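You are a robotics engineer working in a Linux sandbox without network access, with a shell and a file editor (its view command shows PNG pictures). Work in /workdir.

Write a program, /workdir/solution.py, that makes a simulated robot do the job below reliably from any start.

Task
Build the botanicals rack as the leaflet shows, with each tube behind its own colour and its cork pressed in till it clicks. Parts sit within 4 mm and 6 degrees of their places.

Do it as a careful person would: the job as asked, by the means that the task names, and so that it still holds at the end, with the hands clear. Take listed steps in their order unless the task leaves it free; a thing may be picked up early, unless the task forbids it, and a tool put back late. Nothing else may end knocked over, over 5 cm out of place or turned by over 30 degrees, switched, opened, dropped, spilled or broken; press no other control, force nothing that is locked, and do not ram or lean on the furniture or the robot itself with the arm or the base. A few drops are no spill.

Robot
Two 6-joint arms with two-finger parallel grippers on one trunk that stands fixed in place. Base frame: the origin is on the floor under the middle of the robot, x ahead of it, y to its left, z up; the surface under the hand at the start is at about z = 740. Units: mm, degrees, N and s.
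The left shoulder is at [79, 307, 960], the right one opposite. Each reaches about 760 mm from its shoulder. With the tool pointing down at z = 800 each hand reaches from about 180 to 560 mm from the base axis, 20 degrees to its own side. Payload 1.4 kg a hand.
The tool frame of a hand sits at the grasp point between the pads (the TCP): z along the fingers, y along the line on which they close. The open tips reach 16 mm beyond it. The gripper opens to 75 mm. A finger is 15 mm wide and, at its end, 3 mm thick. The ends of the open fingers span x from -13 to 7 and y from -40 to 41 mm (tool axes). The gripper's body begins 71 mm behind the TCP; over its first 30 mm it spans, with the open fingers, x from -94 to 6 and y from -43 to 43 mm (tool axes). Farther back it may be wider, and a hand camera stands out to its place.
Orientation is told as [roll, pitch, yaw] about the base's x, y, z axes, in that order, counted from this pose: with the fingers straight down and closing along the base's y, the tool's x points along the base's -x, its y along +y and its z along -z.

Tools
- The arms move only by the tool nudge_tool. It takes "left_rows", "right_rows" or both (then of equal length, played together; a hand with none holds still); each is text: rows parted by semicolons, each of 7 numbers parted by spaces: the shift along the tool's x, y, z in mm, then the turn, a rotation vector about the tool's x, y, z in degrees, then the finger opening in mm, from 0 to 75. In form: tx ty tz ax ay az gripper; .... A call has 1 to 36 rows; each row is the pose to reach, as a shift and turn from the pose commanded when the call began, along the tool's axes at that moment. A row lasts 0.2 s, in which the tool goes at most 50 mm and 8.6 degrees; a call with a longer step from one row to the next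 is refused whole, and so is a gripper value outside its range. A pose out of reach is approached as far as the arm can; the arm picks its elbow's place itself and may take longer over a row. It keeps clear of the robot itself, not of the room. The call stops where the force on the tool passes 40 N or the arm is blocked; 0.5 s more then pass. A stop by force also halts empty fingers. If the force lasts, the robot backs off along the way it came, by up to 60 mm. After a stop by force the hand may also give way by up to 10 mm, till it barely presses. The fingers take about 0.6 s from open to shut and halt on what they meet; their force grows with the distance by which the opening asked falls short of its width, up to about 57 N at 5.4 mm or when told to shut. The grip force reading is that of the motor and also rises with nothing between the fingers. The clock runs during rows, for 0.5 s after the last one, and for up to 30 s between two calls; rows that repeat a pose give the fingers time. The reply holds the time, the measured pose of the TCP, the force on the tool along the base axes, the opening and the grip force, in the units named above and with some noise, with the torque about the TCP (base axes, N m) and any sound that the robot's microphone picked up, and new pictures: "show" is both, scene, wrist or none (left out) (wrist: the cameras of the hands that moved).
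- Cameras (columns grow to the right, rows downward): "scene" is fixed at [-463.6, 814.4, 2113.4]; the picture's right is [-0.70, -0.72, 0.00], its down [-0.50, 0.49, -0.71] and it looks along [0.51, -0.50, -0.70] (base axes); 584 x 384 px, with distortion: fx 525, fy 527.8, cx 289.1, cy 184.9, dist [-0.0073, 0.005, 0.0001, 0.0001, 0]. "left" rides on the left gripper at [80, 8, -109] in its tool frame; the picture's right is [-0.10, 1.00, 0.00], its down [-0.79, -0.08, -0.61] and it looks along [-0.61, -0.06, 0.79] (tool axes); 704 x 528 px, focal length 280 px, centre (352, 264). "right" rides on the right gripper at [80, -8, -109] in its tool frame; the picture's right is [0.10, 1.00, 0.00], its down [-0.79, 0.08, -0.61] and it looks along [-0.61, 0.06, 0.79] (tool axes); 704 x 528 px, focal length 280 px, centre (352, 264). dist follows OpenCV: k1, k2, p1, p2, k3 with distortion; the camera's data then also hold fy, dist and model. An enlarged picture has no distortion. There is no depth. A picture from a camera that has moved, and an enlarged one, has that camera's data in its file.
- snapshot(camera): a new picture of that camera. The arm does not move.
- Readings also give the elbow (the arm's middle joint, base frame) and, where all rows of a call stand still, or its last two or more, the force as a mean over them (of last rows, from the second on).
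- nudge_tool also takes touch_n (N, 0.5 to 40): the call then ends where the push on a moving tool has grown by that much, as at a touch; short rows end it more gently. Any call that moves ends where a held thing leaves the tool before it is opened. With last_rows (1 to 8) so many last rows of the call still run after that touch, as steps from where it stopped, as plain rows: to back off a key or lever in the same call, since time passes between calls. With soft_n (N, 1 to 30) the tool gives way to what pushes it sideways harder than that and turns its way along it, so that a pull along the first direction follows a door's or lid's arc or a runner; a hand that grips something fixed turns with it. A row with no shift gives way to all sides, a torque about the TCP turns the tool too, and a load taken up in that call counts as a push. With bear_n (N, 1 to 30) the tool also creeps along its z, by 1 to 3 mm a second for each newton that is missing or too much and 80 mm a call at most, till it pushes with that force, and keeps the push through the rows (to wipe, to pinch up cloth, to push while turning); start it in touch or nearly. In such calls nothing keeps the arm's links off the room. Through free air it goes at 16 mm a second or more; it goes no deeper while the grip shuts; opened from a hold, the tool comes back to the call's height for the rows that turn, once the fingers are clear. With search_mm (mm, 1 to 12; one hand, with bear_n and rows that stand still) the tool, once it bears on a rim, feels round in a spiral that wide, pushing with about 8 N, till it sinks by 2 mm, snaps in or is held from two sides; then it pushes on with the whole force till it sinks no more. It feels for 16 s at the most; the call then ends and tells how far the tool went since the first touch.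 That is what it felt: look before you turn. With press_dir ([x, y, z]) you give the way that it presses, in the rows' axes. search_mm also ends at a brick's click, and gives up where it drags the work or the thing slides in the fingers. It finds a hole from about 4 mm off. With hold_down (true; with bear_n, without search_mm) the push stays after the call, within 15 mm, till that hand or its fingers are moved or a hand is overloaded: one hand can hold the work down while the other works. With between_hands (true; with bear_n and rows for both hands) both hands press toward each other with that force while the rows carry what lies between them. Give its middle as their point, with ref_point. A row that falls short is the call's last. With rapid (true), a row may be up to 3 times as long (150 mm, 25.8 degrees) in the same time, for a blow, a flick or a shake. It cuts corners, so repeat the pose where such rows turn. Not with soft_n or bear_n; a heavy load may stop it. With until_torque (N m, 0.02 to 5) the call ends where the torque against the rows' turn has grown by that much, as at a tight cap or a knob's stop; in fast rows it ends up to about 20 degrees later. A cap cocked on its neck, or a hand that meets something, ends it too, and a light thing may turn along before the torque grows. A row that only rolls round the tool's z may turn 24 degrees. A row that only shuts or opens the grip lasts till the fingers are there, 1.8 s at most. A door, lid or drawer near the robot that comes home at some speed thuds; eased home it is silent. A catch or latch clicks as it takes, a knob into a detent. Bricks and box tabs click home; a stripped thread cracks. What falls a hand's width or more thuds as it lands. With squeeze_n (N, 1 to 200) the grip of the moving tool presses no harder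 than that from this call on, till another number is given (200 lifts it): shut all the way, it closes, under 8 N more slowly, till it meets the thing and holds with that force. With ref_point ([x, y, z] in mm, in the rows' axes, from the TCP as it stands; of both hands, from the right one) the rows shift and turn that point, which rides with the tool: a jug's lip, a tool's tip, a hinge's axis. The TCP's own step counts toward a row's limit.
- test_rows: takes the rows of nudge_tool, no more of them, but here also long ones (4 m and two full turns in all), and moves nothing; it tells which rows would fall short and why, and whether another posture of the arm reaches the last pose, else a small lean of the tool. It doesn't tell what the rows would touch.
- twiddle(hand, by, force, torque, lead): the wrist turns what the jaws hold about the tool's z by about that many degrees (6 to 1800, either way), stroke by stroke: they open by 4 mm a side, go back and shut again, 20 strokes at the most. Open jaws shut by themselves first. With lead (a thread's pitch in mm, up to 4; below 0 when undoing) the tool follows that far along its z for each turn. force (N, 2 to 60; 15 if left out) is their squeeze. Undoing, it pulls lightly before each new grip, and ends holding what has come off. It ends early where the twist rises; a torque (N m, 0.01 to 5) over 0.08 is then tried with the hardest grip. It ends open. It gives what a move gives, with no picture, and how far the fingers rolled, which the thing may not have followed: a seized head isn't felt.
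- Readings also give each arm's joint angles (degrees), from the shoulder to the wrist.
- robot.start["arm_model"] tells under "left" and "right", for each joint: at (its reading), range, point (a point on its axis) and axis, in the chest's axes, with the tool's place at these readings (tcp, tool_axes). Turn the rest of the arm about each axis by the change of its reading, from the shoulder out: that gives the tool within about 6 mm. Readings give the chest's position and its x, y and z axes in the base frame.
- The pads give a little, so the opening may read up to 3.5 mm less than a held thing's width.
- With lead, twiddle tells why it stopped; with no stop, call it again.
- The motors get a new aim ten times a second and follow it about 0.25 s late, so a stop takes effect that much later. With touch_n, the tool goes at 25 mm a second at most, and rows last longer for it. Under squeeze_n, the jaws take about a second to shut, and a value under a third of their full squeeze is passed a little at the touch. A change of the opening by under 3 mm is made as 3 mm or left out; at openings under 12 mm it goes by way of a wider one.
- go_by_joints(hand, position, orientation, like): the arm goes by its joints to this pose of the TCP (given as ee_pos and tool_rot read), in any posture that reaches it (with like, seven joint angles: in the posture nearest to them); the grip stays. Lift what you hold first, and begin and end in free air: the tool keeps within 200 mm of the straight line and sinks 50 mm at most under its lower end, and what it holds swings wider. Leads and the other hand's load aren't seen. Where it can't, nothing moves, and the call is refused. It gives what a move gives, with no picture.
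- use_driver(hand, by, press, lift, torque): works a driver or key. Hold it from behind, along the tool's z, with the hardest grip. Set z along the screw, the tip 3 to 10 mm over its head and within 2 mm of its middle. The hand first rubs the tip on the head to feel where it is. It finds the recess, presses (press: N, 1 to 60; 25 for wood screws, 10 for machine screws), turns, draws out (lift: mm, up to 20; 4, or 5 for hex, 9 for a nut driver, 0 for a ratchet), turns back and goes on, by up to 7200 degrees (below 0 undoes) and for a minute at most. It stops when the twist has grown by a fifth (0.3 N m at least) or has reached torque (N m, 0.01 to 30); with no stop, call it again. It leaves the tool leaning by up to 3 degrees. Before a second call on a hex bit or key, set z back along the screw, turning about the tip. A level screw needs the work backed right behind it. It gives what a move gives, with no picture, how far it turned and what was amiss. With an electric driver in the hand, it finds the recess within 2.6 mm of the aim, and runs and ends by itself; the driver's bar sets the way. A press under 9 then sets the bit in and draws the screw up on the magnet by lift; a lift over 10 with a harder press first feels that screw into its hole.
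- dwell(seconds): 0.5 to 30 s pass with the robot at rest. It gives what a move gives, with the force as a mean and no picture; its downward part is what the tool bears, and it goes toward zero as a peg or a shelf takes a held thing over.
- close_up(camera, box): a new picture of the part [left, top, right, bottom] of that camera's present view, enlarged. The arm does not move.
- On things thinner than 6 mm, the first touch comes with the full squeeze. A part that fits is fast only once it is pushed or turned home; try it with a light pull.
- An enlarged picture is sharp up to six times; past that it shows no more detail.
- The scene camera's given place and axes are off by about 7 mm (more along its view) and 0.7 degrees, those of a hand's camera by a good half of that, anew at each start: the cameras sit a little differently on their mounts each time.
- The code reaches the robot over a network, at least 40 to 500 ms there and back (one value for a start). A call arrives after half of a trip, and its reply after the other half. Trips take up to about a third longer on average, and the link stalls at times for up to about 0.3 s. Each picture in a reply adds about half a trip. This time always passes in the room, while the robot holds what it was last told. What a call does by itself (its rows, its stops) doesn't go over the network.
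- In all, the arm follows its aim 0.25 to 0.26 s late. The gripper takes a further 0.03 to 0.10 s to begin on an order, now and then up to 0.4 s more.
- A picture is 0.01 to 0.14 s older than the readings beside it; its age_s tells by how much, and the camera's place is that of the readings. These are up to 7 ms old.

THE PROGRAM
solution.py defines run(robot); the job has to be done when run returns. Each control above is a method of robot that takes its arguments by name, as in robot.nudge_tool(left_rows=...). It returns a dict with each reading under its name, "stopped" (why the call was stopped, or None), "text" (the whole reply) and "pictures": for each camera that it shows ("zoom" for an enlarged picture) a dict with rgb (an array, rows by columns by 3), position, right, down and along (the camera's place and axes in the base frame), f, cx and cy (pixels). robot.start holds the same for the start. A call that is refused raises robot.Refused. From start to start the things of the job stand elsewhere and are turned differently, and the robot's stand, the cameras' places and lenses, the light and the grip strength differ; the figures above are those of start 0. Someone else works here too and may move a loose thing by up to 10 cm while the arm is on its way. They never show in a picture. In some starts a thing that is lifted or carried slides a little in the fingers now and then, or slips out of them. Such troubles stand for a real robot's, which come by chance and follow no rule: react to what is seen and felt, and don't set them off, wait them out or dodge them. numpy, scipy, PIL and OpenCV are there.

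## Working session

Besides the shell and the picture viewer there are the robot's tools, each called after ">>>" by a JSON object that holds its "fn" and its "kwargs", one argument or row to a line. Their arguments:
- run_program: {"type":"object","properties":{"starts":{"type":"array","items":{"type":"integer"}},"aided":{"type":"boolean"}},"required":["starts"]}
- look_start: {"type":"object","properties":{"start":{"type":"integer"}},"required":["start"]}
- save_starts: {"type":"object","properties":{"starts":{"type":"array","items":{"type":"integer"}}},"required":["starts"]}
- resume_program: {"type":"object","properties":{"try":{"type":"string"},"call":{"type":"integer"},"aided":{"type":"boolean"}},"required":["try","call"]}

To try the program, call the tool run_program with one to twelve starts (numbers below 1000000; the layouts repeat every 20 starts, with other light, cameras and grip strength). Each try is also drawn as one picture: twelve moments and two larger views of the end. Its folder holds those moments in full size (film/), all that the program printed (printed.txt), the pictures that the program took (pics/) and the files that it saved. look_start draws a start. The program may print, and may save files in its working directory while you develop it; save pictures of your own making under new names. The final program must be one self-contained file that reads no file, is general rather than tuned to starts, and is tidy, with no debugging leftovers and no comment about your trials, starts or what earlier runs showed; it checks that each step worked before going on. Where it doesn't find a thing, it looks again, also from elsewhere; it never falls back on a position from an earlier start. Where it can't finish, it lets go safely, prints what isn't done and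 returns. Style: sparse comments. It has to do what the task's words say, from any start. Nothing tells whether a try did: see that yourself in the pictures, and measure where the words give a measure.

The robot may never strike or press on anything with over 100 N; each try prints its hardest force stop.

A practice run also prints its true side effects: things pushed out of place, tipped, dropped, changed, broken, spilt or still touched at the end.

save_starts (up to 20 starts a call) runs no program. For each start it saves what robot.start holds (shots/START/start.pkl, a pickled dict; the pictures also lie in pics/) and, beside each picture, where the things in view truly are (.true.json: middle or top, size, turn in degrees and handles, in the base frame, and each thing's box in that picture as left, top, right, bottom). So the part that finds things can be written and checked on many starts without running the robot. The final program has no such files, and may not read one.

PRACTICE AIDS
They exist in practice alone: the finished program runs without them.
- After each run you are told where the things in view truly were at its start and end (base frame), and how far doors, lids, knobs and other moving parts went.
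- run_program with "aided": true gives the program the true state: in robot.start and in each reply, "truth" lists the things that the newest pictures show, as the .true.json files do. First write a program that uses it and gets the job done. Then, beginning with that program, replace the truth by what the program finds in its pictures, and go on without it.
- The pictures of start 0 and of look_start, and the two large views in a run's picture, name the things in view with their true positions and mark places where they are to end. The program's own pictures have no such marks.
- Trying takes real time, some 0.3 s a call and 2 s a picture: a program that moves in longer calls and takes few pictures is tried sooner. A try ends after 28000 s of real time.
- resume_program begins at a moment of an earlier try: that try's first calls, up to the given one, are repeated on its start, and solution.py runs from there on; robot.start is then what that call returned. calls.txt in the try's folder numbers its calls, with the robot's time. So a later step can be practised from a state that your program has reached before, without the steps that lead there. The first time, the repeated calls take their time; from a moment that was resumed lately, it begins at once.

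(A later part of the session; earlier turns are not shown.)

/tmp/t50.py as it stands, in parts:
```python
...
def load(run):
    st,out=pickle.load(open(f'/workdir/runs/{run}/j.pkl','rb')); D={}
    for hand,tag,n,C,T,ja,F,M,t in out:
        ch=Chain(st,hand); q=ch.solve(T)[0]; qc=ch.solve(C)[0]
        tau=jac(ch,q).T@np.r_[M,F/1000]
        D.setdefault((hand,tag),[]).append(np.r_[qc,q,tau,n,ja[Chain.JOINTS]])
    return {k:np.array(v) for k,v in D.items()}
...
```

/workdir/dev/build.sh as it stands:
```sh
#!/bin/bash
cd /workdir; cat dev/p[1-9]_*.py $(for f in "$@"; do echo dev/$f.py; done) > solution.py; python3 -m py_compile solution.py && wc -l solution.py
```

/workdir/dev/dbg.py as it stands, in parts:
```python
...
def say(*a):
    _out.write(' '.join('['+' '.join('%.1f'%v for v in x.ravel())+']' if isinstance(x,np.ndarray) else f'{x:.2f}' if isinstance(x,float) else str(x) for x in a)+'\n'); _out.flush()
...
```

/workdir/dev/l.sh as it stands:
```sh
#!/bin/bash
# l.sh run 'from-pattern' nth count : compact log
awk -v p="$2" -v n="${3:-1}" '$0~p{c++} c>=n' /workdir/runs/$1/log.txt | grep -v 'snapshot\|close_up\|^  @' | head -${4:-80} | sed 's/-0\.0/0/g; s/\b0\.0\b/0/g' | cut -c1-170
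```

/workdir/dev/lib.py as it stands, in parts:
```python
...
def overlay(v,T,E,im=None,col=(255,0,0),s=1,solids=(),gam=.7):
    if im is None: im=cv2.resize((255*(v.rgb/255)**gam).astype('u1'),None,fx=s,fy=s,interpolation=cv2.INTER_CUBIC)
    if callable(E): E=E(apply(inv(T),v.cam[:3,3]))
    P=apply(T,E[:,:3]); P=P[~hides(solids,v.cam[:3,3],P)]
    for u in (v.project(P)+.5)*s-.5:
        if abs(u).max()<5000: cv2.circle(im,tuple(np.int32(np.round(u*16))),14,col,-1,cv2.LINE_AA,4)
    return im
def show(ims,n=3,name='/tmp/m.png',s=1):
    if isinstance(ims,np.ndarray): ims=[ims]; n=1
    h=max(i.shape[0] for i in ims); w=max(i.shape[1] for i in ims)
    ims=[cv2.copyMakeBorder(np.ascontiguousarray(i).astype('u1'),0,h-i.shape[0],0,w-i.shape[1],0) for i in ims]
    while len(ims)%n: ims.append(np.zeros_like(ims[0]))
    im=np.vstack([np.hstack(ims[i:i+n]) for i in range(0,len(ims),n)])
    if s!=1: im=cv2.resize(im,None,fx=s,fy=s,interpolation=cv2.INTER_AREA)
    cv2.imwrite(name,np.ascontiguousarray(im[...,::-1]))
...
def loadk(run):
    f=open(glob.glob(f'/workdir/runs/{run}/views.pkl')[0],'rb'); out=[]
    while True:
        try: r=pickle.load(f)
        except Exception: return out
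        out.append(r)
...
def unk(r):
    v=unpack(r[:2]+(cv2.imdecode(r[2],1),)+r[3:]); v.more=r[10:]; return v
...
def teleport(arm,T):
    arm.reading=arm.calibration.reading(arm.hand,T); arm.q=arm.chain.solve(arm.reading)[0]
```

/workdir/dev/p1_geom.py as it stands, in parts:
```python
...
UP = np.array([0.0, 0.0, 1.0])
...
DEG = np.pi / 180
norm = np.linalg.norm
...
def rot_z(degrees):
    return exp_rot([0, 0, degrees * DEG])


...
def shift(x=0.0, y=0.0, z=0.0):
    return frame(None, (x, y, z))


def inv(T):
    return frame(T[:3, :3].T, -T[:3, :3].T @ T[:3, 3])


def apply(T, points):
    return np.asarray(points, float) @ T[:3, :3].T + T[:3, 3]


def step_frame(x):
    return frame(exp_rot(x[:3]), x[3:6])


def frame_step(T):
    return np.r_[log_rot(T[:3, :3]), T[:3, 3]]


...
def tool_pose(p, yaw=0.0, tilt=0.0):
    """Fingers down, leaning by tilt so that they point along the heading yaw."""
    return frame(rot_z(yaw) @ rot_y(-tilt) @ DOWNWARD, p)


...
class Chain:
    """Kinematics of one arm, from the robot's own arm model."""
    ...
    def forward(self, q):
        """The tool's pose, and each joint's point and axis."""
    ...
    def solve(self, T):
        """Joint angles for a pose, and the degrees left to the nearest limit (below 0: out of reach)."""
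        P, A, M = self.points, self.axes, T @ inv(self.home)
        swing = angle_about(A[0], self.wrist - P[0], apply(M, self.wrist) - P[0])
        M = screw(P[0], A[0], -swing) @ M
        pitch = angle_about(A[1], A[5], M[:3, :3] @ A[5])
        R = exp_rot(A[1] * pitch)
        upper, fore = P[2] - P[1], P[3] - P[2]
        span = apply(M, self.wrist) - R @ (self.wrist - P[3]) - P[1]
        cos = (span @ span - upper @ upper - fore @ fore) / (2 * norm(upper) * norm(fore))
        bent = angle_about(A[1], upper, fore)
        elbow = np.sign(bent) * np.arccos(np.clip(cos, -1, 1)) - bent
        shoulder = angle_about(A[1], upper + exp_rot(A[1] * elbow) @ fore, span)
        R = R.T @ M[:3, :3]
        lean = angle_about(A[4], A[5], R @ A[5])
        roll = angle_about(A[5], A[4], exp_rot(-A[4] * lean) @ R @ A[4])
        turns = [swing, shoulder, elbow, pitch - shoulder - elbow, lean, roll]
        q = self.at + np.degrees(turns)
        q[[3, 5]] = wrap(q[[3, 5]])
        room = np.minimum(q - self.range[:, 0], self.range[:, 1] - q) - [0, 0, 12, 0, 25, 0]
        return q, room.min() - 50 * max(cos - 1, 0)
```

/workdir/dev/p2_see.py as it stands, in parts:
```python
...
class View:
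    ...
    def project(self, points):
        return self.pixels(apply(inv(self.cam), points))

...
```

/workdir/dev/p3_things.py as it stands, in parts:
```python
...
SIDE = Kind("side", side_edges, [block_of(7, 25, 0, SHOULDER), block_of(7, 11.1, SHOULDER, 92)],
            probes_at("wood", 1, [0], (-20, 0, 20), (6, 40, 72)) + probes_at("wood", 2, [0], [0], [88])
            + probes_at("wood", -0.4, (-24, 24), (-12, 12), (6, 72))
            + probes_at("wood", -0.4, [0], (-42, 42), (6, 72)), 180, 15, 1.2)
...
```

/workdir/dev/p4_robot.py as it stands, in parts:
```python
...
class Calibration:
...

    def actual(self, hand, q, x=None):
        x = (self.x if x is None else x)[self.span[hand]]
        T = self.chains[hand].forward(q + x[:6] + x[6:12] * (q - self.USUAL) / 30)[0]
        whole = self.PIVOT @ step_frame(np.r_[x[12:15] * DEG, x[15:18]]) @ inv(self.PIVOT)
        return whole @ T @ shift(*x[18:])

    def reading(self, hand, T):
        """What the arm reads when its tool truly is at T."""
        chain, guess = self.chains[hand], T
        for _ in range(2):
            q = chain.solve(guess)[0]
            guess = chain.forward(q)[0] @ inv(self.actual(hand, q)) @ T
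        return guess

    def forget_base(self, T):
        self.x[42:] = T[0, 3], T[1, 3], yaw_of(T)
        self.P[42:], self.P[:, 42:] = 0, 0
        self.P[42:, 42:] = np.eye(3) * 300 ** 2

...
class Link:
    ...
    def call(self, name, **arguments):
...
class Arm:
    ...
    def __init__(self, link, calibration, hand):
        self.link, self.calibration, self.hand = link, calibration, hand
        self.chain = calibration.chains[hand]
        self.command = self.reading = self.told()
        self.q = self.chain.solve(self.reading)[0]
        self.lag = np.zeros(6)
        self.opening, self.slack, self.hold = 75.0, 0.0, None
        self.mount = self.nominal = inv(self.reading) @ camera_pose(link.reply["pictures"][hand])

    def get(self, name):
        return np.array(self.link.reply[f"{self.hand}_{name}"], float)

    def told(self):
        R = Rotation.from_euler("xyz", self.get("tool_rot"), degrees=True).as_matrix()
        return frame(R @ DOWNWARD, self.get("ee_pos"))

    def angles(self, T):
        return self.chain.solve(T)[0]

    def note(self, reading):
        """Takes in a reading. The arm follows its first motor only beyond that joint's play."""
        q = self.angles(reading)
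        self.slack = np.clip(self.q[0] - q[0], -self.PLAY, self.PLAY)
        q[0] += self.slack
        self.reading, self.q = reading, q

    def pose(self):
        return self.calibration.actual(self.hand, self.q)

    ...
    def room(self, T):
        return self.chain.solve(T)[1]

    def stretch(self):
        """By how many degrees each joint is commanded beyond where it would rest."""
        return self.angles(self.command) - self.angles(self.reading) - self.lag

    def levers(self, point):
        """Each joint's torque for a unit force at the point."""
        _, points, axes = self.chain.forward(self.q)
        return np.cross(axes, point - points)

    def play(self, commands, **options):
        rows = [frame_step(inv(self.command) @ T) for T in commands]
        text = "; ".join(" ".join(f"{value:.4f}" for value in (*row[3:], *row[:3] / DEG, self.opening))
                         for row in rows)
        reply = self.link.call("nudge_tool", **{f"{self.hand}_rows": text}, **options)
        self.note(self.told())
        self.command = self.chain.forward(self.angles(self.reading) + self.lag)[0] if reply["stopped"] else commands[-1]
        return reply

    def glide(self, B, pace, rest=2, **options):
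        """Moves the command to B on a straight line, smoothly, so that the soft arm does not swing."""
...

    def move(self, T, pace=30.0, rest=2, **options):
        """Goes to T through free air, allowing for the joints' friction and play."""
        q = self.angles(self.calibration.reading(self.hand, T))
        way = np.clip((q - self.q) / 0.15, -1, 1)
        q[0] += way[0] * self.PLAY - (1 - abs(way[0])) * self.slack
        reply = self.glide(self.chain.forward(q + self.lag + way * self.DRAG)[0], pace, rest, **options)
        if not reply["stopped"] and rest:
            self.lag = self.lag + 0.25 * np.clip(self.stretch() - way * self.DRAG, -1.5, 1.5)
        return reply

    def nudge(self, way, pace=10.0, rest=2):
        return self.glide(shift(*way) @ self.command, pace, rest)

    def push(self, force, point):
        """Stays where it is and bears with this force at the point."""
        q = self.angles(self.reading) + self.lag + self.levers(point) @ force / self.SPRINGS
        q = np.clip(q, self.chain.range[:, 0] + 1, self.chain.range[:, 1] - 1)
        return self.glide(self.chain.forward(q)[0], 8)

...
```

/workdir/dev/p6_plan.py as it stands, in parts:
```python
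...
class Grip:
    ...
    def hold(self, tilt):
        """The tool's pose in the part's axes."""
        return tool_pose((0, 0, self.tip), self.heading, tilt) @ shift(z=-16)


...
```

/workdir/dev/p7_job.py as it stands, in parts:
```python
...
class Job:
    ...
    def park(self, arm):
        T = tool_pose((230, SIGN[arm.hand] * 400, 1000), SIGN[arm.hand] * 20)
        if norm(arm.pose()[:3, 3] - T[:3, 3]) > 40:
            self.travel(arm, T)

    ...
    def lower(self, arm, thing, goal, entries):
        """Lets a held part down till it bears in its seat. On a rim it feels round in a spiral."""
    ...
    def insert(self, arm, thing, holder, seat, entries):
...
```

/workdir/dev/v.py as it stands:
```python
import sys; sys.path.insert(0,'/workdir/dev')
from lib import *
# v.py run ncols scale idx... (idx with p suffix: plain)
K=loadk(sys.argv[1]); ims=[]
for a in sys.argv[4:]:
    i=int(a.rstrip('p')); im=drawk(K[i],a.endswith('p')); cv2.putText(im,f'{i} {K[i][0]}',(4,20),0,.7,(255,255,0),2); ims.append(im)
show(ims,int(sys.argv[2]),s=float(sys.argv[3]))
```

```bash
cd /workdir; python3 - <<'EOF'
import sys; sys.path.insert(0,'/workdir/dev')
from lib import *
st=pickle.load(open('/workdir/shots/3/start.pkl','rb')); ch=Chain(st,'left'); cr=Chain(st,'right')
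for p in ((303.6,-159.5,951.2),(304.8,-160.2,951.3),(307.2,-160,943.6)): print(ch.solve(tool_pose(p,-60,20)))
EOF
grep -A12 '#7[0-9] r 1[0-9]\|#8[0-9] r 1[0-9]\|#9[0-9] r 1[0-9]' runs/020_start3/log.txt | grep -v '^>' | cut -c1-130 | head -34
```

```text
(array([62.13, 58.82, 22.74, 78.45, 90.73,  2.01]), np.float64(8.740736386925803))
(array([62.04, 60.83, 18.73, 80.45, 90.7 ,  1.93]), np.float64(4.730194711463476))
(array([61.79, 57.98, 26.23, 75.8 , 90.61,  1.69]), np.float64(12.202485289433525))
 #74 r 10 [-108.2 153.5 -18.8 -9.2 -20.2 -29.8 75.0]  -> [439.7 -98.2 959.6] F [-1.9 -0.5 -0.3] w 74.90  
 #75 r 6 [5.8 -3.0 2.1 -0.6 -0.6 -0.4 75.0]  -> [437.0 -100.6 953.2] F [0.4 0.4 0.2] w 74.90  
 #76 r 6 [-0.1 -1.1 -0.6 0.0 0.0 0.0 75.0]  -> [437.9 -102.1 953.2] F [0.6 0.8 -0.2] w 74.90  
 #77 r 6 [-0.1 0.1 -0.6 0.0 0.0 0.0 75.0]  -> [437.9 -102.1 953.2] F [0.5 1.2 -0.6] w 74.90  
 #78 r 6 [-0.1 0.1 -0.6 0.0 0.0 0.0 75.0]  -> [438.0 -102.4 953.8] F [0.1 0.2 0.6] w 74.90  
 #79 r 6 [3.8 0.9 13.0 -0.2 1.1 1.1 75.0]  -> [439.0 -100.8 945.7] F [-0.4 -1.2 -0.3] w 74.90  
 #80 r 6 [0.2 -0.3 0.4 0.0 0.0 0.0 75.0]  -> [438.9 -100.7 945.8] F [-0.1 -0.5 0.1] w 74.90  
 #81 r 6 [0.2 -0.3 0.5 0.0 0.0 0.0 75.0]  -> [439.3 -101.2 945.1] F [-0.9 -0.6 0.4] w 74.90  
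 #82 r 6 [0.0 -0.0 0.1 0.0 0.0 0.0 75.0]  -> [439.3 -101.2 945.1] F [-0.5 -0.1 -0.1] w 74.90  
 #83 r 6 [3.4 0.8 7.3 0.4 -0.2 0.6 75.0]  -> [438.8 -100.4 935.1] F [0.4 0.9 -0.4] w 74.90  
 #84 r 6 [-0.3 0.7 -0.5 0.0 0.0 0.0 75.0]  -> [438.6 -99.9 935.2] F [-0.2 0.4 -0.5] w 74.90  
--
 #87 r 13 [-13.2 292.0 -7.3 -10.6 5.0 -28.8 75.0]  -> [306.0 160.4 963.7] F [1.0 -0.2 0.9] w 74.90  
 #88 r 6 [2.5 2.8 6.9 -1.3 0.8 -0.8 75.0]  -> [301.8 159.6 947.9] F [0.5 0.5 0.5] w 74.90  
 #89 r 6 [-10.3 0.2 -1.0 0.0 0.0 0.0 75.0]  -> [301.8 159.6 947.9] F [-0.2 -0.8 -1.0] w 74.90  
 #90 r 6 [-10.3 0.2 -1.0 0.0 0.0 0.0 75.0]  -> [302.0 161.3 949.7] F [-0.2 -2.2 0.9] w 74.90  
 #91 r 6 [-8.8 -0.2 -0.2 0.0 0.0 0.0 75.0]  -> [302.5 161.6 948.7] F [-0.4 0.1 1.1] w 74.90  
 #92 r 8 [28.4 -1.6 11.2 -0.1 0.0 -0.3 75.0]  -> [291.8 139.4 923.7] F [2.6 5.1 1.7] w 74.90  
 #93 r 7 [-28.1 -0.1 -6.1 0.0 0.0 0.0 75.0]  -> [303.7 161.5 946.4] F [0.5 0.2 0.1] w 74.90  
 #94 r 6 [-6.3 -0.3 3.2 0.0 0.0 0.0 75.0]  -> [304.7 163.6 942.7] F [-1.4 -0.7 0.2] w 74.90  
 #95 r 6 [-5.6 -0.3 0.2 0.0 0.0 0.0 75.0]  -> [305.3 164.0 941.0] F [-0.7 -0.7 -0.2] w 74.90  
 #96 r 9 [41.9 -4.8 12.0 1.9 0.6 0.8 75.0]  -> [291.0 129.9 912.3] F [0.1 1.8 -0.4] w 74.90  
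 #97 r 8 [-34.2 0.9 -6.2 0.0 0.0 0.0 75.0]  -> [305.4 157.2 933.8] F [-1.4 -1.7 -0.7] w 74.90  
```

```bash
cd /workdir; cat > dev/x14.py <<'EOF'
def run(robot):
    job=Job(robot); arm=job.arms[0]; job.park(job.arms[1]); job.park(arm); ch=arm.chain; first=True
    for z,tilt,bearing in ((950,20,-60),(950,20,0),(800,0,0),(800,20,-60),(880,10,-60),(880,40,-60),(1000,40,-30),(800,45,-30),(880,0,-30)):
        d=rot_z(bearing)@[1,0,0]; at=lambda r:tool_pose(np.r_[(ch.points[0]+d*r)[:2],z],bearing,tilt)
        def ok(r):
            x=frame_step(inv(arm.command)@at(r)); t=robot.test_rows(left_rows=' '.join('%.3f'%v for v in np.r_[x[3:],x[:3]/DEG,75]))['text']; return t
        good=ok(380)
        if first: say('>',good); first=False
        lo,hi=380,760
        for _ in range(8):
            m=(lo+hi)/2; t=ok(m)
            if 'short' in t and 'no row' not in t.lower(): hi=m; bad=t
            else: lo=m
        say('>',z,tilt,bearing,lo,ch.solve(at(lo))[0],ch.solve(at(lo))[1],bad[:200].replace('\n',' '))
EOF
dev/build.sh dbg x14
```

```text
1552 solution.py
```

>>> {"fn": "run_program", "kwargs": {
  "starts": [3],
  "aided": true
}}

```text
start 3: the program ran to its end; ended at 28 s after 85 calls; force stops 0; side effects: none; picture: runs/021_start3/film.png
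truly, at the start (base frame, mm): slate rack base middle [424.0, -121.0, 752.0], turned 89.0 degrees; rack side middle [235.0, 138.0, 786.0], turned -94.0 degrees; rack side middle [248.0, 189.0, 786.0], turned -95.0 degrees; holed rail middle [273.0, -135.0, 746.0], turned 71.0 degrees; juniper tube middle [479.0, -459.0, 807.0], turned -84.0 degrees; coriander tube middle [414.0, -410.0, 807.0], turned -84.0 degrees; pink pepper tube middle [484.0, -514.0, 807.0], turned -84.0 degrees; lemon peel tube middle [424.0, -520.0, 807.0], turned -84.0 degrees; cardamom tube middle [419.0, -465.0, 807.0], turned -84.0 degrees; pestle middle [473.0, -404.0, 813.0], turned -84.0 degrees; cork middle [301.0, 73.0, 753.0], turned -150.0 degrees; cork middle [358.0, 105.0, 753.0], turned -114.0 degrees; cork middle [322.0, 236.0, 753.0], turned -92.0 degrees; cork middle [531.0, 114.0, 753.0], turned -105.0 degrees; cork middle [425.0, 181.0, 753.0], turned -89.0 degrees; filling block middle [449.0, -462.0, 758.0], turned -84.0 degrees
truly, at the end (base frame, mm): slate rack base middle [424.0, -121.0, 752.0], turned 89.0 degrees; rack side middle [235.0, 138.0, 786.0], turned -94.0 degrees; rack side middle [248.0, 189.0, 786.0], turned -95.0 degrees; holed rail middle [273.0, -135.0, 746.0], turned 71.0 degrees; juniper tube middle [479.0, -459.0, 807.0], turned -84.0 degrees; coriander tube middle [414.0, -410.0, 807.0], turned -84.0 degrees; pink pepper tube middle [484.0, -514.0, 807.0], turned -84.0 degrees; lemon peel tube middle [424.0, -520.0, 807.0], turned -84.0 degrees; cardamom tube middle [419.0, -465.0, 807.0], turned -84.0 degrees; pestle middle [473.0, -404.0, 813.0], turned -84.0 degrees; cork middle [301.0, 73.0, 753.0], turned -150.0 degrees; cork middle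 [358.0, 105.0, 753.0], turned -114.0 degrees; cork middle [322.0, 236.0, 753.0], turned -92.0 degrees; cork middle [531.0, 114.0, 753.0], turned -105.0 degrees; cork middle [425.0, 181.0, 753.0], turned -89.0 degrees; filling block middle [449.0, -462.0, 758.0], turned -84.0 degrees
```

```bash
cd /workdir; grep -A1 '^>' runs/021_start3/log.txt | cut -c1-330
```

```text
> every row is in reach
> 950 20 -60 523.98 [60.0 63.5 13.8 82.7 90.0 0.0] -0.71 left hand would fall short: row 1 (row 1: the arm can't take that pose from this posture; short by 5.0 mm and 1.0 degrees; no clear posture reaches the last pose from here; it does with the tool turne
> 950 20 0 525.47 [-0.0 63.6 13.8 82.6 90.0 0.0] -1.23 left hand would fall short: row 1 (row 1: the arm can't take that pose from this posture; short by 6.0 mm and 0.0 degrees; no clear posture reaches the last pose from here; it does with the tool turne
> 800 0 0 486.88 [-0.0 81.1 13.8 85.2 90.0 0.0] -0.58 left hand would fall short: row 1 (row 1: the arm can't take that pose from this posture; short by 3.0 mm and 0.0 degrees; no clear posture reaches the last pose from here; it does with the tool turne
> 800 20 -60 572.97 [60.0 81.0 13.8 65.2 90.0 0.0] -1.09 left hand would fall short: row 1 (row 1: the arm can't take that pose from this posture; short by 5.0 mm and 1.0 degrees; no clear posture reaches the last pose from here; it does with the tool turne
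> 880 10 -60 509.14 [60.0 71.5 13.8 84.7 90.0 0.0] -0.72 left hand would fall short: row 1 (row 1: the arm can't take that pose from this posture; short by 5.0 mm and 1.0 degrees; no clear posture reaches the last pose from here; it does with the tool turne
> 880 40 -60 642.73 [60.0 75.2 13.8 51.0 90.0 0.0] -1.35 left hand would fall short: row 1 (row 1: the arm is stretched; short by 5.0 mm and 1.0 degrees; no clear posture reaches the last pose from here; it does with the tool turned by [-13.0, -7.0, 0.0] de
> 1000 40 -30 593.75 [30.0 60.9 13.8 65.3 90.0 0.0] -1.12 left hand would fall short: row 1 (row 1: the arm can't take that pose from this posture; short by 6.0 mm and 1.0 degrees; no clear posture reaches the last pose from here; it does with the tool turne
> 800 45 -30 673.91 [30.0 85.5 13.8 35.8 90.0 0.0] -0.41 left hand would fall short: row 1 (row 1: the arm is stretched; short by 3.0 mm and 0.0 degrees; another posture of the arm reaches the last pose)
> 880 0 -30 467.58 [30.0 71.9 13.8 94.3 90.0 0.0] -6.60 left hand would fall short: row 1 (row 1: joint 4 at its end (1 is at the shoulder); short by 5.0 mm and 1.0 degrees; no clear posture reaches the last pose from here; it does with the tool turned by 
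```

```bash
cd /workdir; python3 - <<'EOF'
import re
s=open('dev/p1_geom.py').read()
s=s.replace('''        """Joint angles for a pose, and the degrees left to the nearest limit (below 0: out of reach)."""''','''        """Joint angles for a pose; out of reach, those of the stretched arm."""''')
s=s.replace('''        room = np.minimum(q - self.range[:, 0], self.range[:, 1] - q) - [0, 0, 12, 0, 25, 0]
        return q, room.min() - 50 * max(cos - 1, 0)
''','''        return q

    def room(self, q):
        """Degrees left to the nearest limit, keeping off the stretched elbow and the folded wrist."""
        return (np.minimum(q - self.range[:, 0], self.range[:, 1] - q) - [0, 0, 28, 0, 25, 0]).min()
''')
open('dev/p1_geom.py','w').write(s)
s=open('dev/p4_robot.py').read()
a=s.index('    def actual('); b=s.index('    def forget_base')
s=s[:a]+'''    def errors(self, hand, x=None):
        x = (self.x if x is None else x)[self.span[hand]]
        whole = self.PIVOT @ step_frame(np.r_[x[12:15] * DEG, x[15:18]]) @ inv(self.PIVOT)
        return x[:6] - x[6:12] * self.USUAL / 30, 1 + x[6:12] / 30, whole, shift(*x[18:])

    def actual(self, hand, q, x=None):
        """The tool's true pose at these joint readings."""
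        offsets, gains, whole, tip = self.errors(hand, x)
        return whole @ self.chains[hand].forward(q * gains + offsets)[0] @ tip

    def angles(self, hand, T):
        """The joint readings at which the tool truly is at T."""
        offsets, gains, whole, tip = self.errors(hand)
        return (self.chains[hand].solve(inv(whole) @ T @ inv(tip)) - offsets) / gains

'''+s[b:]
s=s.replace("self.q = self.chain.solve(self.reading)[0]\n        self.lag = np.zeros(6)\n","self.q = self.chain.solve(self.reading)\n")
s=s.replace('''    def angles(self, T):
        return self.chain.solve(T)[0]

''','')
s=s.replace('q = self.angles(reading)','q = self.chain.solve(reading)')
s=s.replace('return self.chain.solve(T)[1]','return self.chain.room(self.calibration.angles(self.hand, T))')
s=s.replace('''        """By how many degrees each joint is commanded beyond where it would rest."""
        return self.angles(self.command) - self.angles(self.reading) - self.lag''','''        """By how many degrees each joint is commanded beyond where it is."""
        return self.chain.solve(self.command) - self.chain.solve(self.reading)''')
s=s.replace('''self.command = self.chain.forward(self.angles(self.reading) + self.lag)[0] if reply["stopped"] else commands[-1]''','''self.command = self.reading if reply["stopped"] else commands[-1]''')
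a=s.index('    def move('); b=s.index('    def nudge')
s=s[:a]+'''    def move(self, T, pace=30.0, **options):
        """Goes to T through free air, allowing for the joints' friction and play."""
        q = self.calibration.angles(self.hand, T)
        way = np.clip((q - self.q) / 0.15, -1, 1)
        q[0] += way[0] * self.PLAY - (1 - abs(way[0])) * self.slack
        reply = self.glide(self.chain.forward(q + way * self.DRAG)[0], pace, **options)
        if not reply["stopped"]:
            sag = self.stretch() - way * self.DRAG
            sag -= 0.75 * np.clip(sag, -0.45, 0.45)
            self.command = self.chain.forward(self.chain.solve(self.command) - sag)[0]
        return reply

'''+s[b:]
s=s.replace("q = self.angles(self.reading) + self.lag + self.levers","q = self.chain.solve(self.reading) + self.levers")
open('dev/p4_robot.py','w').write(s)
s=open('dev/lib.py').read()
s=s.replace("arm.reading=arm.calibration.reading(arm.hand,T); arm.q=arm.chain.solve(arm.reading)[0]","arm.q=arm.calibration.angles(arm.hand,T); arm.reading=arm.command=arm.chain.forward(arm.q)[0]")
open('dev/lib.py','w').write(s)
EOF
cat > dev/x13.py <<'EOF'
def run(robot):
    job=Job(robot); P=[]
    for arm in job.arms: job.park(arm)
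    arm=job.arms[0]; arm.opening=0.
    for p,yaw,tilt in (((420,290,800),0,10),((520,200,800),-20,30),((300,320,800),50,20)):
        T=tool_pose(p,yaw,tilt); arm.move(shift(z=150)@T,35); arm.move(T,20)
        for k in range(30):
            arm.nudge(-3*UP,rest=1)
            if arm.command[2,3]-arm.reading[2,3]<-9: break
        tip=apply(arm.pose(),[0,0,16]); p0=arm.pose()[:3,3]
        for F in [(0,0,-2),(0,0,-5),(0,0,-10),(0,0,-15),(0,0,-20),(3,0,-20),(-3,0,-20),(0,3,-20),(0,-3,-20),(0,0,-25),(0,0,-10),(0,0,0)]:
            arm.push(np.array(F,float),tip); r=job.link.call('dwell',seconds=0.5); arm.note(arm.told())
            say('>P',F,arm.get('contact_force'),arm.get('torque')*10,arm.pose()[:3,3]-p0,arm.stretch())
            P.append((arm.stretch(),arm.levers(arm.reading[:3,3]),arm.chain.forward(arm.q)[2],arm.get('contact_force'),arm.get('torque'),arm.levers(tip)))
            if norm(arm.pose()[:3,3]-p0)>25: break
        arm.push(np.zeros(3),tip); arm.move(shift(z=150)@T,20)
    _pk.dump(P,open('p.pkl','wb'))
EOF
dev/build.sh dbg x13
```

```text
1557 solution.py
```

>>> {"fn": "run_program", "kwargs": {
  "starts": [3],
  "aided": true
}}

```text
start 3: the program ran to its end; ended at 261 s after 139 calls; force stops 0; side effects: none; picture: runs/022_start3/film.png
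truly, at the start (base frame, mm): slate rack base middle [424.0, -121.0, 752.0], turned 89.0 degrees; rack side middle [235.0, 138.0, 786.0], turned -94.0 degrees; rack side middle [248.0, 189.0, 786.0], turned -95.0 degrees; holed rail middle [273.0, -135.0, 746.0], turned 71.0 degrees; juniper tube middle [479.0, -459.0, 807.0], turned -84.0 degrees; coriander tube middle [414.0, -410.0, 807.0], turned -84.0 degrees; pink pepper tube middle [484.0, -514.0, 807.0], turned -84.0 degrees; lemon peel tube middle [424.0, -520.0, 807.0], turned -84.0 degrees; cardamom tube middle [419.0, -465.0, 807.0], turned -84.0 degrees; pestle middle [473.0, -404.0, 813.0], turned -84.0 degrees; cork middle [301.0, 73.0, 753.0], turned -150.0 degrees; cork middle [358.0, 105.0, 753.0], turned -114.0 degrees; cork middle [322.0, 236.0, 753.0], turned -92.0 degrees; cork middle [531.0, 114.0, 753.0], turned -105.0 degrees; cork middle [425.0, 181.0, 753.0], turned -89.0 degrees; filling block middle [449.0, -462.0, 758.0], turned -84.0 degrees
truly, at the end (base frame, mm): slate rack base middle [424.0, -121.0, 752.0], turned 89.0 degrees; rack side middle [235.0, 138.0, 786.0], turned -94.0 degrees; rack side middle [248.0, 189.0, 786.0], turned -95.0 degrees; holed rail middle [273.0, -135.0, 746.0], turned 71.0 degrees; juniper tube middle [479.0, -459.0, 807.0], turned -84.0 degrees; coriander tube middle [414.0, -410.0, 807.0], turned -84.0 degrees; pink pepper tube middle [484.0, -514.0, 807.0], turned -84.0 degrees; lemon peel tube middle [424.0, -520.0, 807.0], turned -84.0 degrees; cardamom tube middle [419.0, -465.0, 807.0], turned -84.0 degrees; pestle middle [473.0, -404.0, 813.0], turned -84.0 degrees; cork middle [301.0, 73.0, 753.0], turned -150.0 degrees; cork middle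 [358.0, 105.0, 753.0], turned -114.0 degrees; cork middle [322.0, 236.0, 753.0], turned -92.0 degrees; cork middle [531.0, 114.0, 753.0], turned -105.0 degrees; cork middle [425.0, 181.0, 753.0], turned -89.0 degrees; filling block middle [449.0, -462.0, 758.0], turned -84.0 degrees
```

```bash
cd /workdir; grep '^>' runs/022_start3/log.txt | sed 's/-0\.0/0/g; s/\b0\.0\b/0/g'
```

```text
>P (0, 0, -2) [-0.1 0.2 2.5] [0.4 0.4 -0.2] [0 0 0.4] [0.1 0.6 0.3 0 0 0.1]
>P (0, 0, -5) [0.2 0.5 7.0] [-0.3 0.1 -0.3] [-0.2 0.3 0.1] [-0.1 1.2 0.7 0 -0.1 -0.1]
>P (0, 0, -10) [-0.6 0.6 9.1] [-0.1 0.4 0.2] [-0.4 0.3 -0.8] [0.1 2.2 1.5 0 0 -0.1]
>P (0, 0, -15) [-0.1 -0.5 14.7] [-0.3 0.4 -0.1] [-0.7 0.3 -1.3] [0 3.5 2.1 -0.1 0.1 0]
>P (0, 0, -20) [1.0 -0.5 20.3] [0 1.1 0.2] [-0.8 0.5 -1.9] [0 4.7 3.0 -0.3 0 0]
>P (3, 0, -20) [-1.5 0.5 21.2] [0 1.2 0.4] [0 0.5 -1.8] [0 4.3 2.0 -4.6 0.1 0]
>P (-3, 0, -20) [3.4 -1.3 19.8] [0.2 0 -0.1] [-5.0 0.8 -3.2] [0.1 5.1 3.7 3.2 -0.1 0]
>P (0, 3, -20) [1.4 -2.8 20.8] [-0.9 0.7 0.2] [-0.7 2.3 -2.1] [-0.6 5.1 2.8 0.5 2.8 -0.6]
>P (0, -3, -20) [0.1 1.9 20.3] [0.7 1.0 0.1] [-0.8 -0.6 -2.0] [0.5 4.9 2.7 -0.5 -2.2 0.6]
>P (0, 0, -25) [-0.6 0.3 23.2] [0.7 1.1 0.1] [-1.4 0.3 -2.8] [0.1 5.9 3.5 -0.6 -0.2 0]
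>P (0, 0, -10) [-0.2 -0.1 11.0] [0.1 0.3 0] [-0.2 0.3 -1.1] [0 2.7 1.5 -0.3 0 0]
>P (0, 0, 0) [0.1 -0.4 0.9] [0.1 0.1 0] [0.4 0.2 0.3] [0.1 0.1 0.2 -0.3 0 0]
>P (0, 0, -2) [-0.6 0.4 1.4] [-0.1 -0.4 -0.1] [-0.5 -0.2 0.1] [0.1 0.7 0.5 0.7 0.2 0.1]
>P (0, 0, -5) [-1.1 0.5 4.9] [0 0.3 0.5] [-1.1 0.5 -0.6] [0 1.6 1.0 2.4 0.1 -0.1]
>P (0, 0, -10) [0.5 -1.7 11.0] [0.1 -0.1 0.1] [-1.8 1.0 -1.7] [0 3.1 2.1 4.9 0.3 0.1]
>P (0, 0, -15) [0.7 -0.1 15.6] [-0.4 -0.5 0.1] [-3.8 1.7 -3.4] [0.1 4.8 3.1 7.2 0.5 0]
>P (0, 0, -20) [0.2 0.9 18.9] [-0.5 -1.0 0.1] [-6.2 2.5 -5.7] [0 6.4 3.9 9.9 0.7 0]
>P (3, 0, -20) [-1.5 -0.5 20.5] [-0.3 0.4 -0.1] [-3.3 2.5 -4.3] [-0.2 6.1 3.4 6.5 1.3 -0.1]
>P (-3, 0, -20) [3.7 0.3 19.0] [-0.3 -1.1 0.1] [-7.5 2.7 -6.7] [0 6.8 5.0 13.2 0.2 0.1]
>P (0, 3, -20) [0.4 -3.9 19.8] [-0.4 -0.7 0] [-6.6 3.6 -6.5] [-0.8 6.5 4.6 10.5 3.5 -0.5]
>P (0, -3, -20) [0.5 1.4 20.9] [0.6 -0.4 0] [-6.1 0 -5.4] [0.6 6.6 3.8 9.4 -1.6 0.4]
>P (0, 0, -25) [1.4 -0.1 25.4] [-0.2 -0.3 -0.1] [-7.7 1.5 -7.5] [0.1 7.9 5.2 11.9 0.4 0.3]
>P (0, 0, -10) [0.8 0.5 11.3] [-0.3 -0.4 -0.2] [-2.0 0.2 -2.3] [0.1 3.6 2.4 5.4 0.4 0.1]
>P (0, 0, 0) [-0.9 1.0 2.9] [-0.3 0 -0.1] [0.1 -0.5 0.5] [0 0.3 0 0.3 0.1 0]
>P (0, 0, -2) [-0.4 0.7 5.1] [-0.5 0.3 0] [0.1 0 0.8] [0 0.5 0.3 0.1 -0.2 0]
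>P (0, 0, -5) [-0.6 0.8 4.4] [0.1 -0.5 0] [-0.2 0 0.7] [0 0.8 0.7 0.7 -0.4 0]
>P (0, 0, -10) [0.3 -0.4 9.4] [0.2 -0.1 -0.5] [-0.7 -0.3 0.4] [0 1.6 1.1 1.8 -0.8 0]
>P (0, 0, -15) [-0.8 0.3 14.4] [0 0.1 0.1] [-1.3 -0.6 0] [0 2.3 1.8 2.6 -1.2 0]
>P (0, 0, -20) [0.3 0.6 19.1] [-0.5 0.1 -0.1] [-2.3 -0.9 -0.2] [0.1 3.2 2.3 3.5 -1.6 0.2]
>P (3, 0, -20) [-1.9 0.2 19.8] [-0.4 0.8 0.3] [-0.5 -1.0 -0.1] [0.2 2.7 1.4 -0.5 -1.8 0.5]
>P (-3, 0, -20) [1.9 0.9 16.5] [-0.1 -0.2 -0.2] [-3.0 -0.9 -0.4] [0 3.7 3.2 7.6 -1.6 -0.6]
>P (0, 3, -20) [-2.8 -1.7 14.9] [-0.3 0 0.2] [-0.6 0.8 0] [-0.3 3.2 2.4 3.9 1.2 -0.4]
>P (0, -3, -20) [-1.9 2.0 17.1] [0.1 0.1 -0.2] [-0.3 -2.3 0.1] [0.5 3.4 2.3 3.8 -3.7 0.5]
>P (0, 0, -25) [-0.2 0 19.1] [0.4 0.9 -0.2] [-1.1 -1.0 -0.1] [0.2 4.0 2.8 4.5 -2.3 -0.1]
>P (0, 0, -10) [-0.9 0.1 6.5] [-0.1 1.0 0.2] [0.1 -0.6 0.6] [0.1 1.9 1.0 2.3 -0.7 0.1]
>P (0, 0, 0) [0 -1.0 1.1] [0 0 -0.2] [22.9 0.1 8.3] [0 0.7 0.8 3.2 0 -0.3]
```

```bash
cd /workdir; sed -n '108,150p' runs/015_start1/log.txt | grep -v 'snapshot\|close_up' | sed 's/-0\.0/0/g; s/\b0\.0\b/0/g' | cut -c1-140; python3 dev/v.py 015_start1 3 0.6 3 4 5 6 7 3p
```

```text
   first 0.72 [0.1 -7.5 0.1 1.3 0.5 3.2]
  held 0.72 124 [1.7 -0.1 0 0.1 0.7 -0.6] [0.1 -7.5 0.1 1.3 0.5 3.2]
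  @4 held
 #49 r 4 [1.7 -0.1 13.2 -0.1 2.3 0 0]  -> [387.1 -185.4 846.2] F [-0.2 1.5 -0.9] w 13.00  
  rack 0.94 410 [0 0 0 -0.2 0 -0.2]
  rack 0.93 523 [0 -0.1 0 0.2 -0.1 0.2]
  at 9 [0 0.2 0.2 -0.7 -0.6 22.7]
  @5 low
 #52 r 1 [-0.2 -1.1 2.6 0 0 0.1 0]  -> [388.6 -186.2 844.1] F [-0.6 0.5 -0.1] w 13.00  
   creep [-0.2 0.9 20.4] 0.17 
 #53 r 1 [1.5 -0.2 2.2 0 0 0 0]  -> [389.5 -186.7 842.9] F [-0.6 0 0.1] w 13.00  
   creep [0.1 2.1 19.2] 1.47 
 #54 r 1 [3.2 1.3 1.8 -0.1 0 -0.2 0]  -> [386.5 -186.3 839.5] F [-0.8 0.3 -0.1] w 13.00  
   creep [1.4 -0.6 15.8] 0.58 
 #55 r 1 [0 1.4 2.6 0 0 0 0]  -> [387.4 -185.3 837.0] F [0.5 -1.0 0.7] w 13.00  
   creep [0.3 0.3 13.3] 0.56 
 #56 r 1 [0.9 0.3 2.3 0 0 0 0]  -> [387.9 -184.5 835.4] F [-1.1 -0.1 0.3] w 13.00  
   creep [-0.6 0.7 11.7] 1.45 
 #57 r 1 [1.0 -0.3 2.3 0 0 0 0]  -> [387.4 -184.6 832.2] F [0.9 -0.3 0.1] w 13.00  
   creep [-0.5 0.3 8.5] 0.75 
 #58 r 1 [0.7 -0.2 2.4 0 0 0 0]  -> [386.8 -184.3 830.0] F [1.5 -1.0 0.7] w 13.00  
   creep [-0.7 -0.3 6.3] 1.04 
 #59 r 1 [-0.1 -1.6 2.6 0.1 0 0.2 0]  -> [386.4 -184.8 827.2] F [-2.6 -1.6 -0.9] w 13.00  
   creep [-0.1 -0.7 3.5] 0.74 
 #60 r 1 [0.3 -0.1 2.5 0 0 0 0]  -> [387.4 -185.0 825.9] F [2.0 0.3 0] w 13.00  
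   creep [-0.7 0.2 2.1] 1.93 
 #61 r 1 [0.7 -0.4 2.4 0 0 0 0]  -> [387.6 -185.7 825.4] F [0.9 0.5 4.2] w 13.00  
   creep [-0.5 0.3 1.6] 3.93 
 #62 r 1 [0.8 -0.3 2.4 0 0 0 0]  -> [387.6 -185.7 825.2] F [1.5 0 4.5] w 13.00  
   creep [-0.5 0.3 1.4] 6.23 
 #63 r 1 [0.8 -0.3 2.4 0 0 0 0]  -> [387.7 -185.9 825.1] F [1.2 0.1 8.2] w 13.00  
   creep [-0.4 0.4 1.3] 8.63 
 #64 r 2 [-1.5 3.1 -6.4 -0.1 0 -0.2 0]  -> [387.2 -184.3 825.7] F [-0.4 -1.3 2.8] w 13.00  
 #65 r 2 [0 0 0 0 0 0 22.0]  -> [387.3 -184.3 825.5] F [-0.7 -0.3 0.2] w 22.00  
OPEN side [0.1 0.3 0.3 -0.9 0.1 1.7]
 #66 r 9 [-18.2 -0.1 -70.7 0.1 0 0.2 22.0]  -> [387.0 -186.2 892.0] F [-0.8 -0.1 -0.4] w 22.00  
  rack 0.97 465 [0.1 0 0.1 -0.5 -0.7 0.4]
  mounted side 0.60 86 [-0.2 0.6 -0.8 0.2 -0.2 0.3]
  @6 mounted
CK 67 
```

View /tmp/m.png

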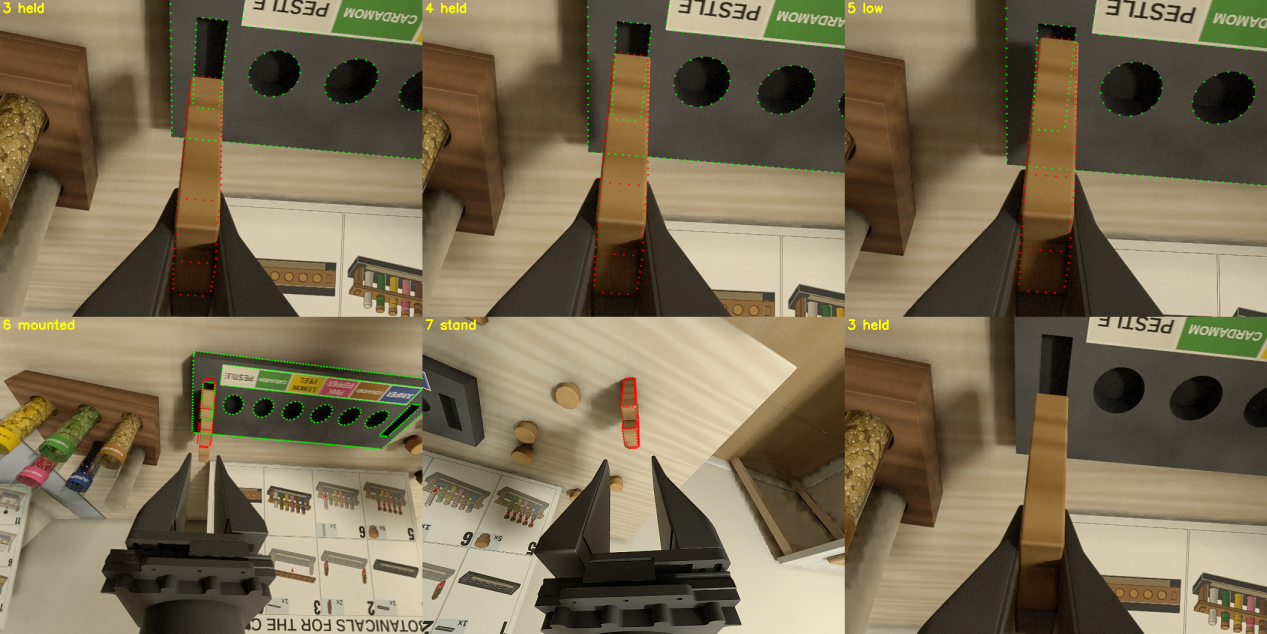

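```bash
cd /workdir; cat > /tmp/t52.py <<'EOF'
import sys; sys.path.insert(0,'/workdir/dev')
from lib import *
ims=[]
for run,i,miss in (('015_start1',3,(2.7,0,4.0)),('015_start1',9,(.6,0,.4)),('015_start3',3,(0,0,0)),('015_start3',10,(0,0,0))):
    K=loadk(run); i=[k for k in range(i,len(K)) if K[k][0]=='held'][0]; v=unk(K[i]); hold=v.more[3]; v.cam=v.mount; T=inv(hold@shift(*miss))
    uv=v.project(apply(T,SIDE.corners)); lo=np.int32(np.maximum(uv.min(0)-30,0)); hi=np.int32(uv.max(0)+30)
    a=cv2.resize((255*(v.rgb/255)**.6).astype('u1'),None,fx=2,fy=2,interpolation=cv2.INTER_CUBIC); b=overlay(v,T,side_edges,a.copy(),s=2)
    ims+=[x[2*lo[1]:2*hi[1],2*lo[0]:2*hi[0]] for x in (a,b)]
show(ims,8,s=.7)
EOF
python3 /tmp/t52.py
```

```text
(no output)
```

View /tmp/m.png

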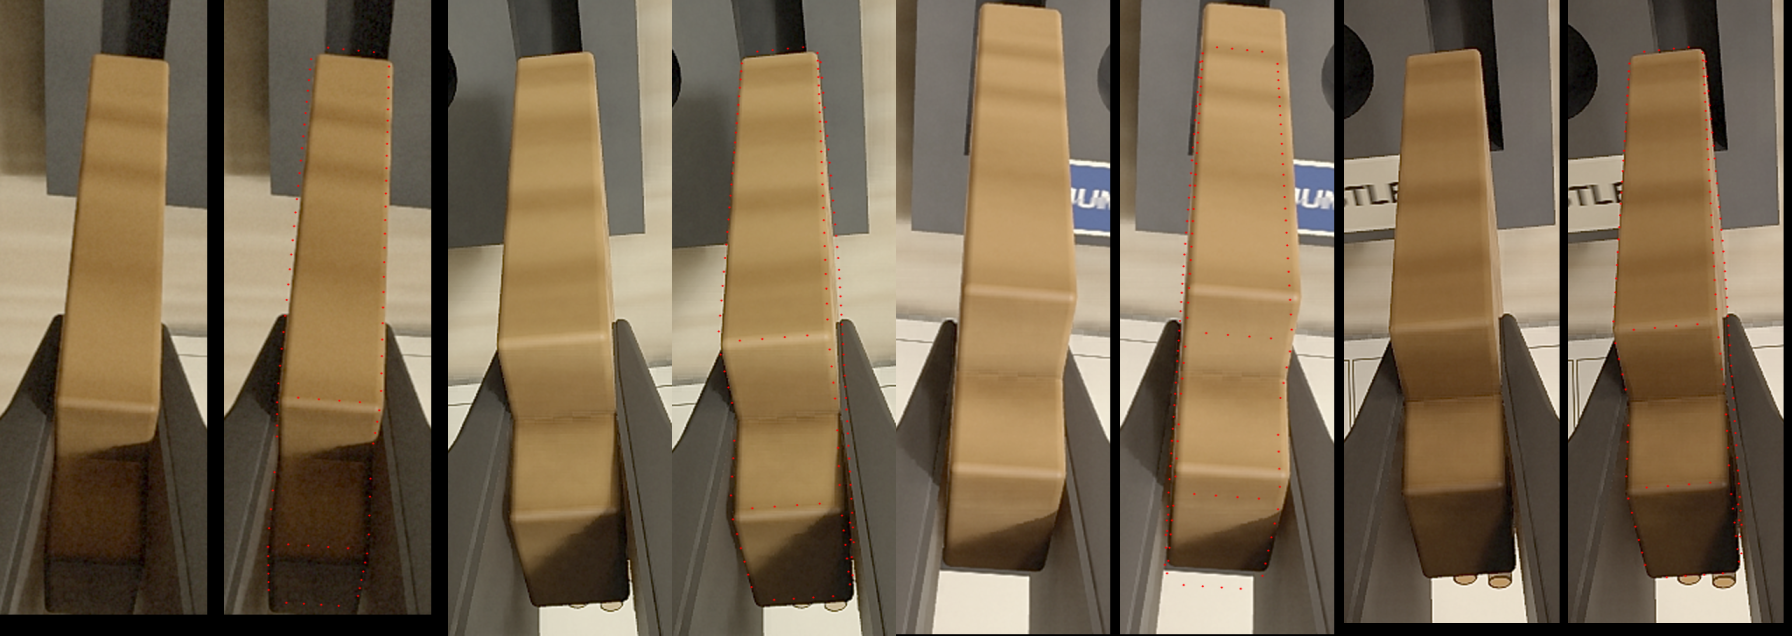

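```bash
cd /workdir; grep 'PLAN\|grasp miss\|  held\|mounted side' runs/015_start3/log.txt | sed 's/-0\.0/0/g; s/\b0\.0\b/0/g' | awk '/held/{print "   held",$2,$10,$11,$12,$13,$14,$15; next}{print}' | head -64; dev/l.sh 015_start3 'PLAN side' 1 22 | tail -14
```

```text
PLAN side right 10
grasp miss [0.4 0 -0.2 0.1 -0.8 1.7]
   held 0.72 [-0.3 1.0 -0.6 8.2 -0.1 -5.1]
   held 0.95 [-0.2 0.1 -0.1 8.7 -0.3 -5.6]
  mounted side 0.88 112 [0.5 0.3 -0.2 -0.7 0.1 -0.7]
PLAN side left 10
grasp miss [0.3 -0.2 -0.2 -0.8 -0.4 -0.4]
   held 0.85 [0 -0.3 0.2 0 0 -1.0]
   held 0.87 [0.1 -0.4 0.1 0.5 0.1 -1.9]
  mounted side 0.87 104 [-0.2 -0.2 0.2 0 0.7 0.8]
PLAN rail right 0
grasp miss [0.2 -0.4 0.2 0.2 0.2 0.1]
   held 0.98 [-0.1 0.9 -0.1 -0.7 0.1 -0.7]
   held 0.94 [-0.1 0.9 -0.1 -0.7 0.1 -0.7]
PLAN blue right 15
grasp miss [0.2 0 0 0.1 -0.4 -0.1]
   held 0.93 [-0.1 0.6 0 -1.0 0 -1.5]
   held 0.91 [-0.1 0.6 0 -1.1 0 -1.5]
PLAN brown right 15
grasp miss [-0.1 -0.2 0.2 -0.5 -0.1 0.1]
   held 0.75 [0.5 1.2 -0.1 -0.2 0.1 -0.8]
   held 0.90 [0.2 0.7 -0.1 -0.5 0.1 -0.3]
PLAN pink right 15
grasp miss [-0.2 0 0.2 0.1 -0.4 0.3]
   held 0.89 [-0.1 0.5 0 -1.1 0.1 -1.0]
   held 0.91 [-0.1 0.5 0 -1.1 0.1 -0.9]
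PLAN yellow right 15
grasp miss [0.1 0 0.1 -0.6 -0.7 -0.3]
   held 0.78 [-0.2 0.9 0.1 -1.2 0.2 1.2]
   held 0.81 [-0.3 0.9 0.1 -1.1 0.2 1.2]
PLAN green right 20
grasp miss [0.2 -0.1 0.1 -0.5 0.1 -0.7]
   held 0.85 [0.1 0.8 0 -0.6 0.1 0]
   held 0.84 [0.1 0.8 0 -0.6 0.1 0]
PLAN cork right 10
grasp miss [0.1 0.1 0 -0.6 0.7 -0.5]
   held 0.94 [-0.1 0.9 0 -1.0 0.3 -0.2]
   held 0.94 [-0.1 0.8 0 -0.8 0.3 -0.5]
PLAN cork right 10
grasp miss [0 0.1 -0.1 -0.6 0.3 0.5]
   held 0.91 [-0.1 1.3 0 -0.9 0.3 -1.5]
   held 0.91 [-0.1 1.3 0 -0.9 0.3 -1.5]
PLAN cork left 30
grasp miss [0.3 -0.2 0 0.4 -0.3 0.7]
   held 0.78 [-0.1 2.2 0.1 -1.2 0 -0.6]
   held 0.76 [-0.2 2.1 0.1 -1.5 -0.1 -0.3]
PLAN cork left 25
grasp miss [0.2 -0.1 0.1 -0.4 -0.1 -0.4]
   held 0.78 [0 1.9 0 -0.6 -0.3 -0.2]
   held 0.79 [-0.1 1.9 0.1 -0.7 -0.4 -0.1]
PLAN cork left 20
grasp miss [-0.2 0 0.3 0 -0.3 0.4]
   held 0.94 [0 1.5 0 -0.9 -0.3 -0.3]
   held 0.90 [0 1.5 0 -0.9 -0.4 -0.4]
PLAN white right 30
grasp miss [0.1 -0.1 -0.1 0.9 0.5 0.1]
   held 0.81 [0.1 0.2 -0.1 -2.6 0.1 -2.8]
   held 0.80 [0.2 0.4 -0.1 -3.0 0.2 -3.2]
 #34 r 2 [-10.4 -2.3 6.6 0.1 -0.1 0.2 36.0]  -> [235.8 152.3 818.5] F [-0.6 -2.2 0] w 36.00  
 #35 r 1 [-3.5 -0.3 -0.3 0 0 0 36.0]  -> [240.1 153.0 819.1] F [1.6 3.2 -0.4] w 36.00  
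 #36 r 1 [2.5 -0.2 -1.1 -0.1 0 -0.2 36.0]  -> [238.5 152.3 817.7] F [0.2 1.8 0.5] w 36.00  
 #37 r 1 [0.7 0.5 -2.1 0 0 -0.1 36.0]  -> [237.6 151.8 817.8] F [0.8 1.6 -0.4] w 36.00  
grasp miss [0.4 0 -0.2 0.1 -0.8 1.7]
 #38 r 2 [0 0 0 0 0 0 0]  -> [237.3 151.6 817.3] F [0.3 1.7 0.7] w 13.20  
 #39 r 7 [-10.9 -1.0 -38.7 0.1 0 0.2 0]  -> [237.6 149.2 855.0] F [-1.0 -3.9 -0.8] w 13.20  
travel right [230.0 141.0 867.0] [409.0 -255.0 870.0]
 #40 r 2 [-4.6 -0.1 -19.6 0 0 0 0]  -> [238.4 148.0 872.9] F [-1.5 -2.3 -1.2] w 13.20  
 #41 r 15 [-167.7 -411.3 34.6 2.5 0.4 -2.3 0]  -> [419.5 -256.0 877.8] F [-3.8 0.2 -1.6] w 13.20  
 #42 r 2 [1.5 -2.7 7.0 0 0 0 0]  -> [421.0 -259.9 873.3] F [-0.1 0 0.2] w 13.20  
  rack 0.94 447 [0.2 -0.2 0.1 -0.3 0.1 0.6]
  rack 0.92 624 [0 0 0 -0.1 0 0.1]
  at 36 [1.1 0.1 0 0 2.1 52.5]
```

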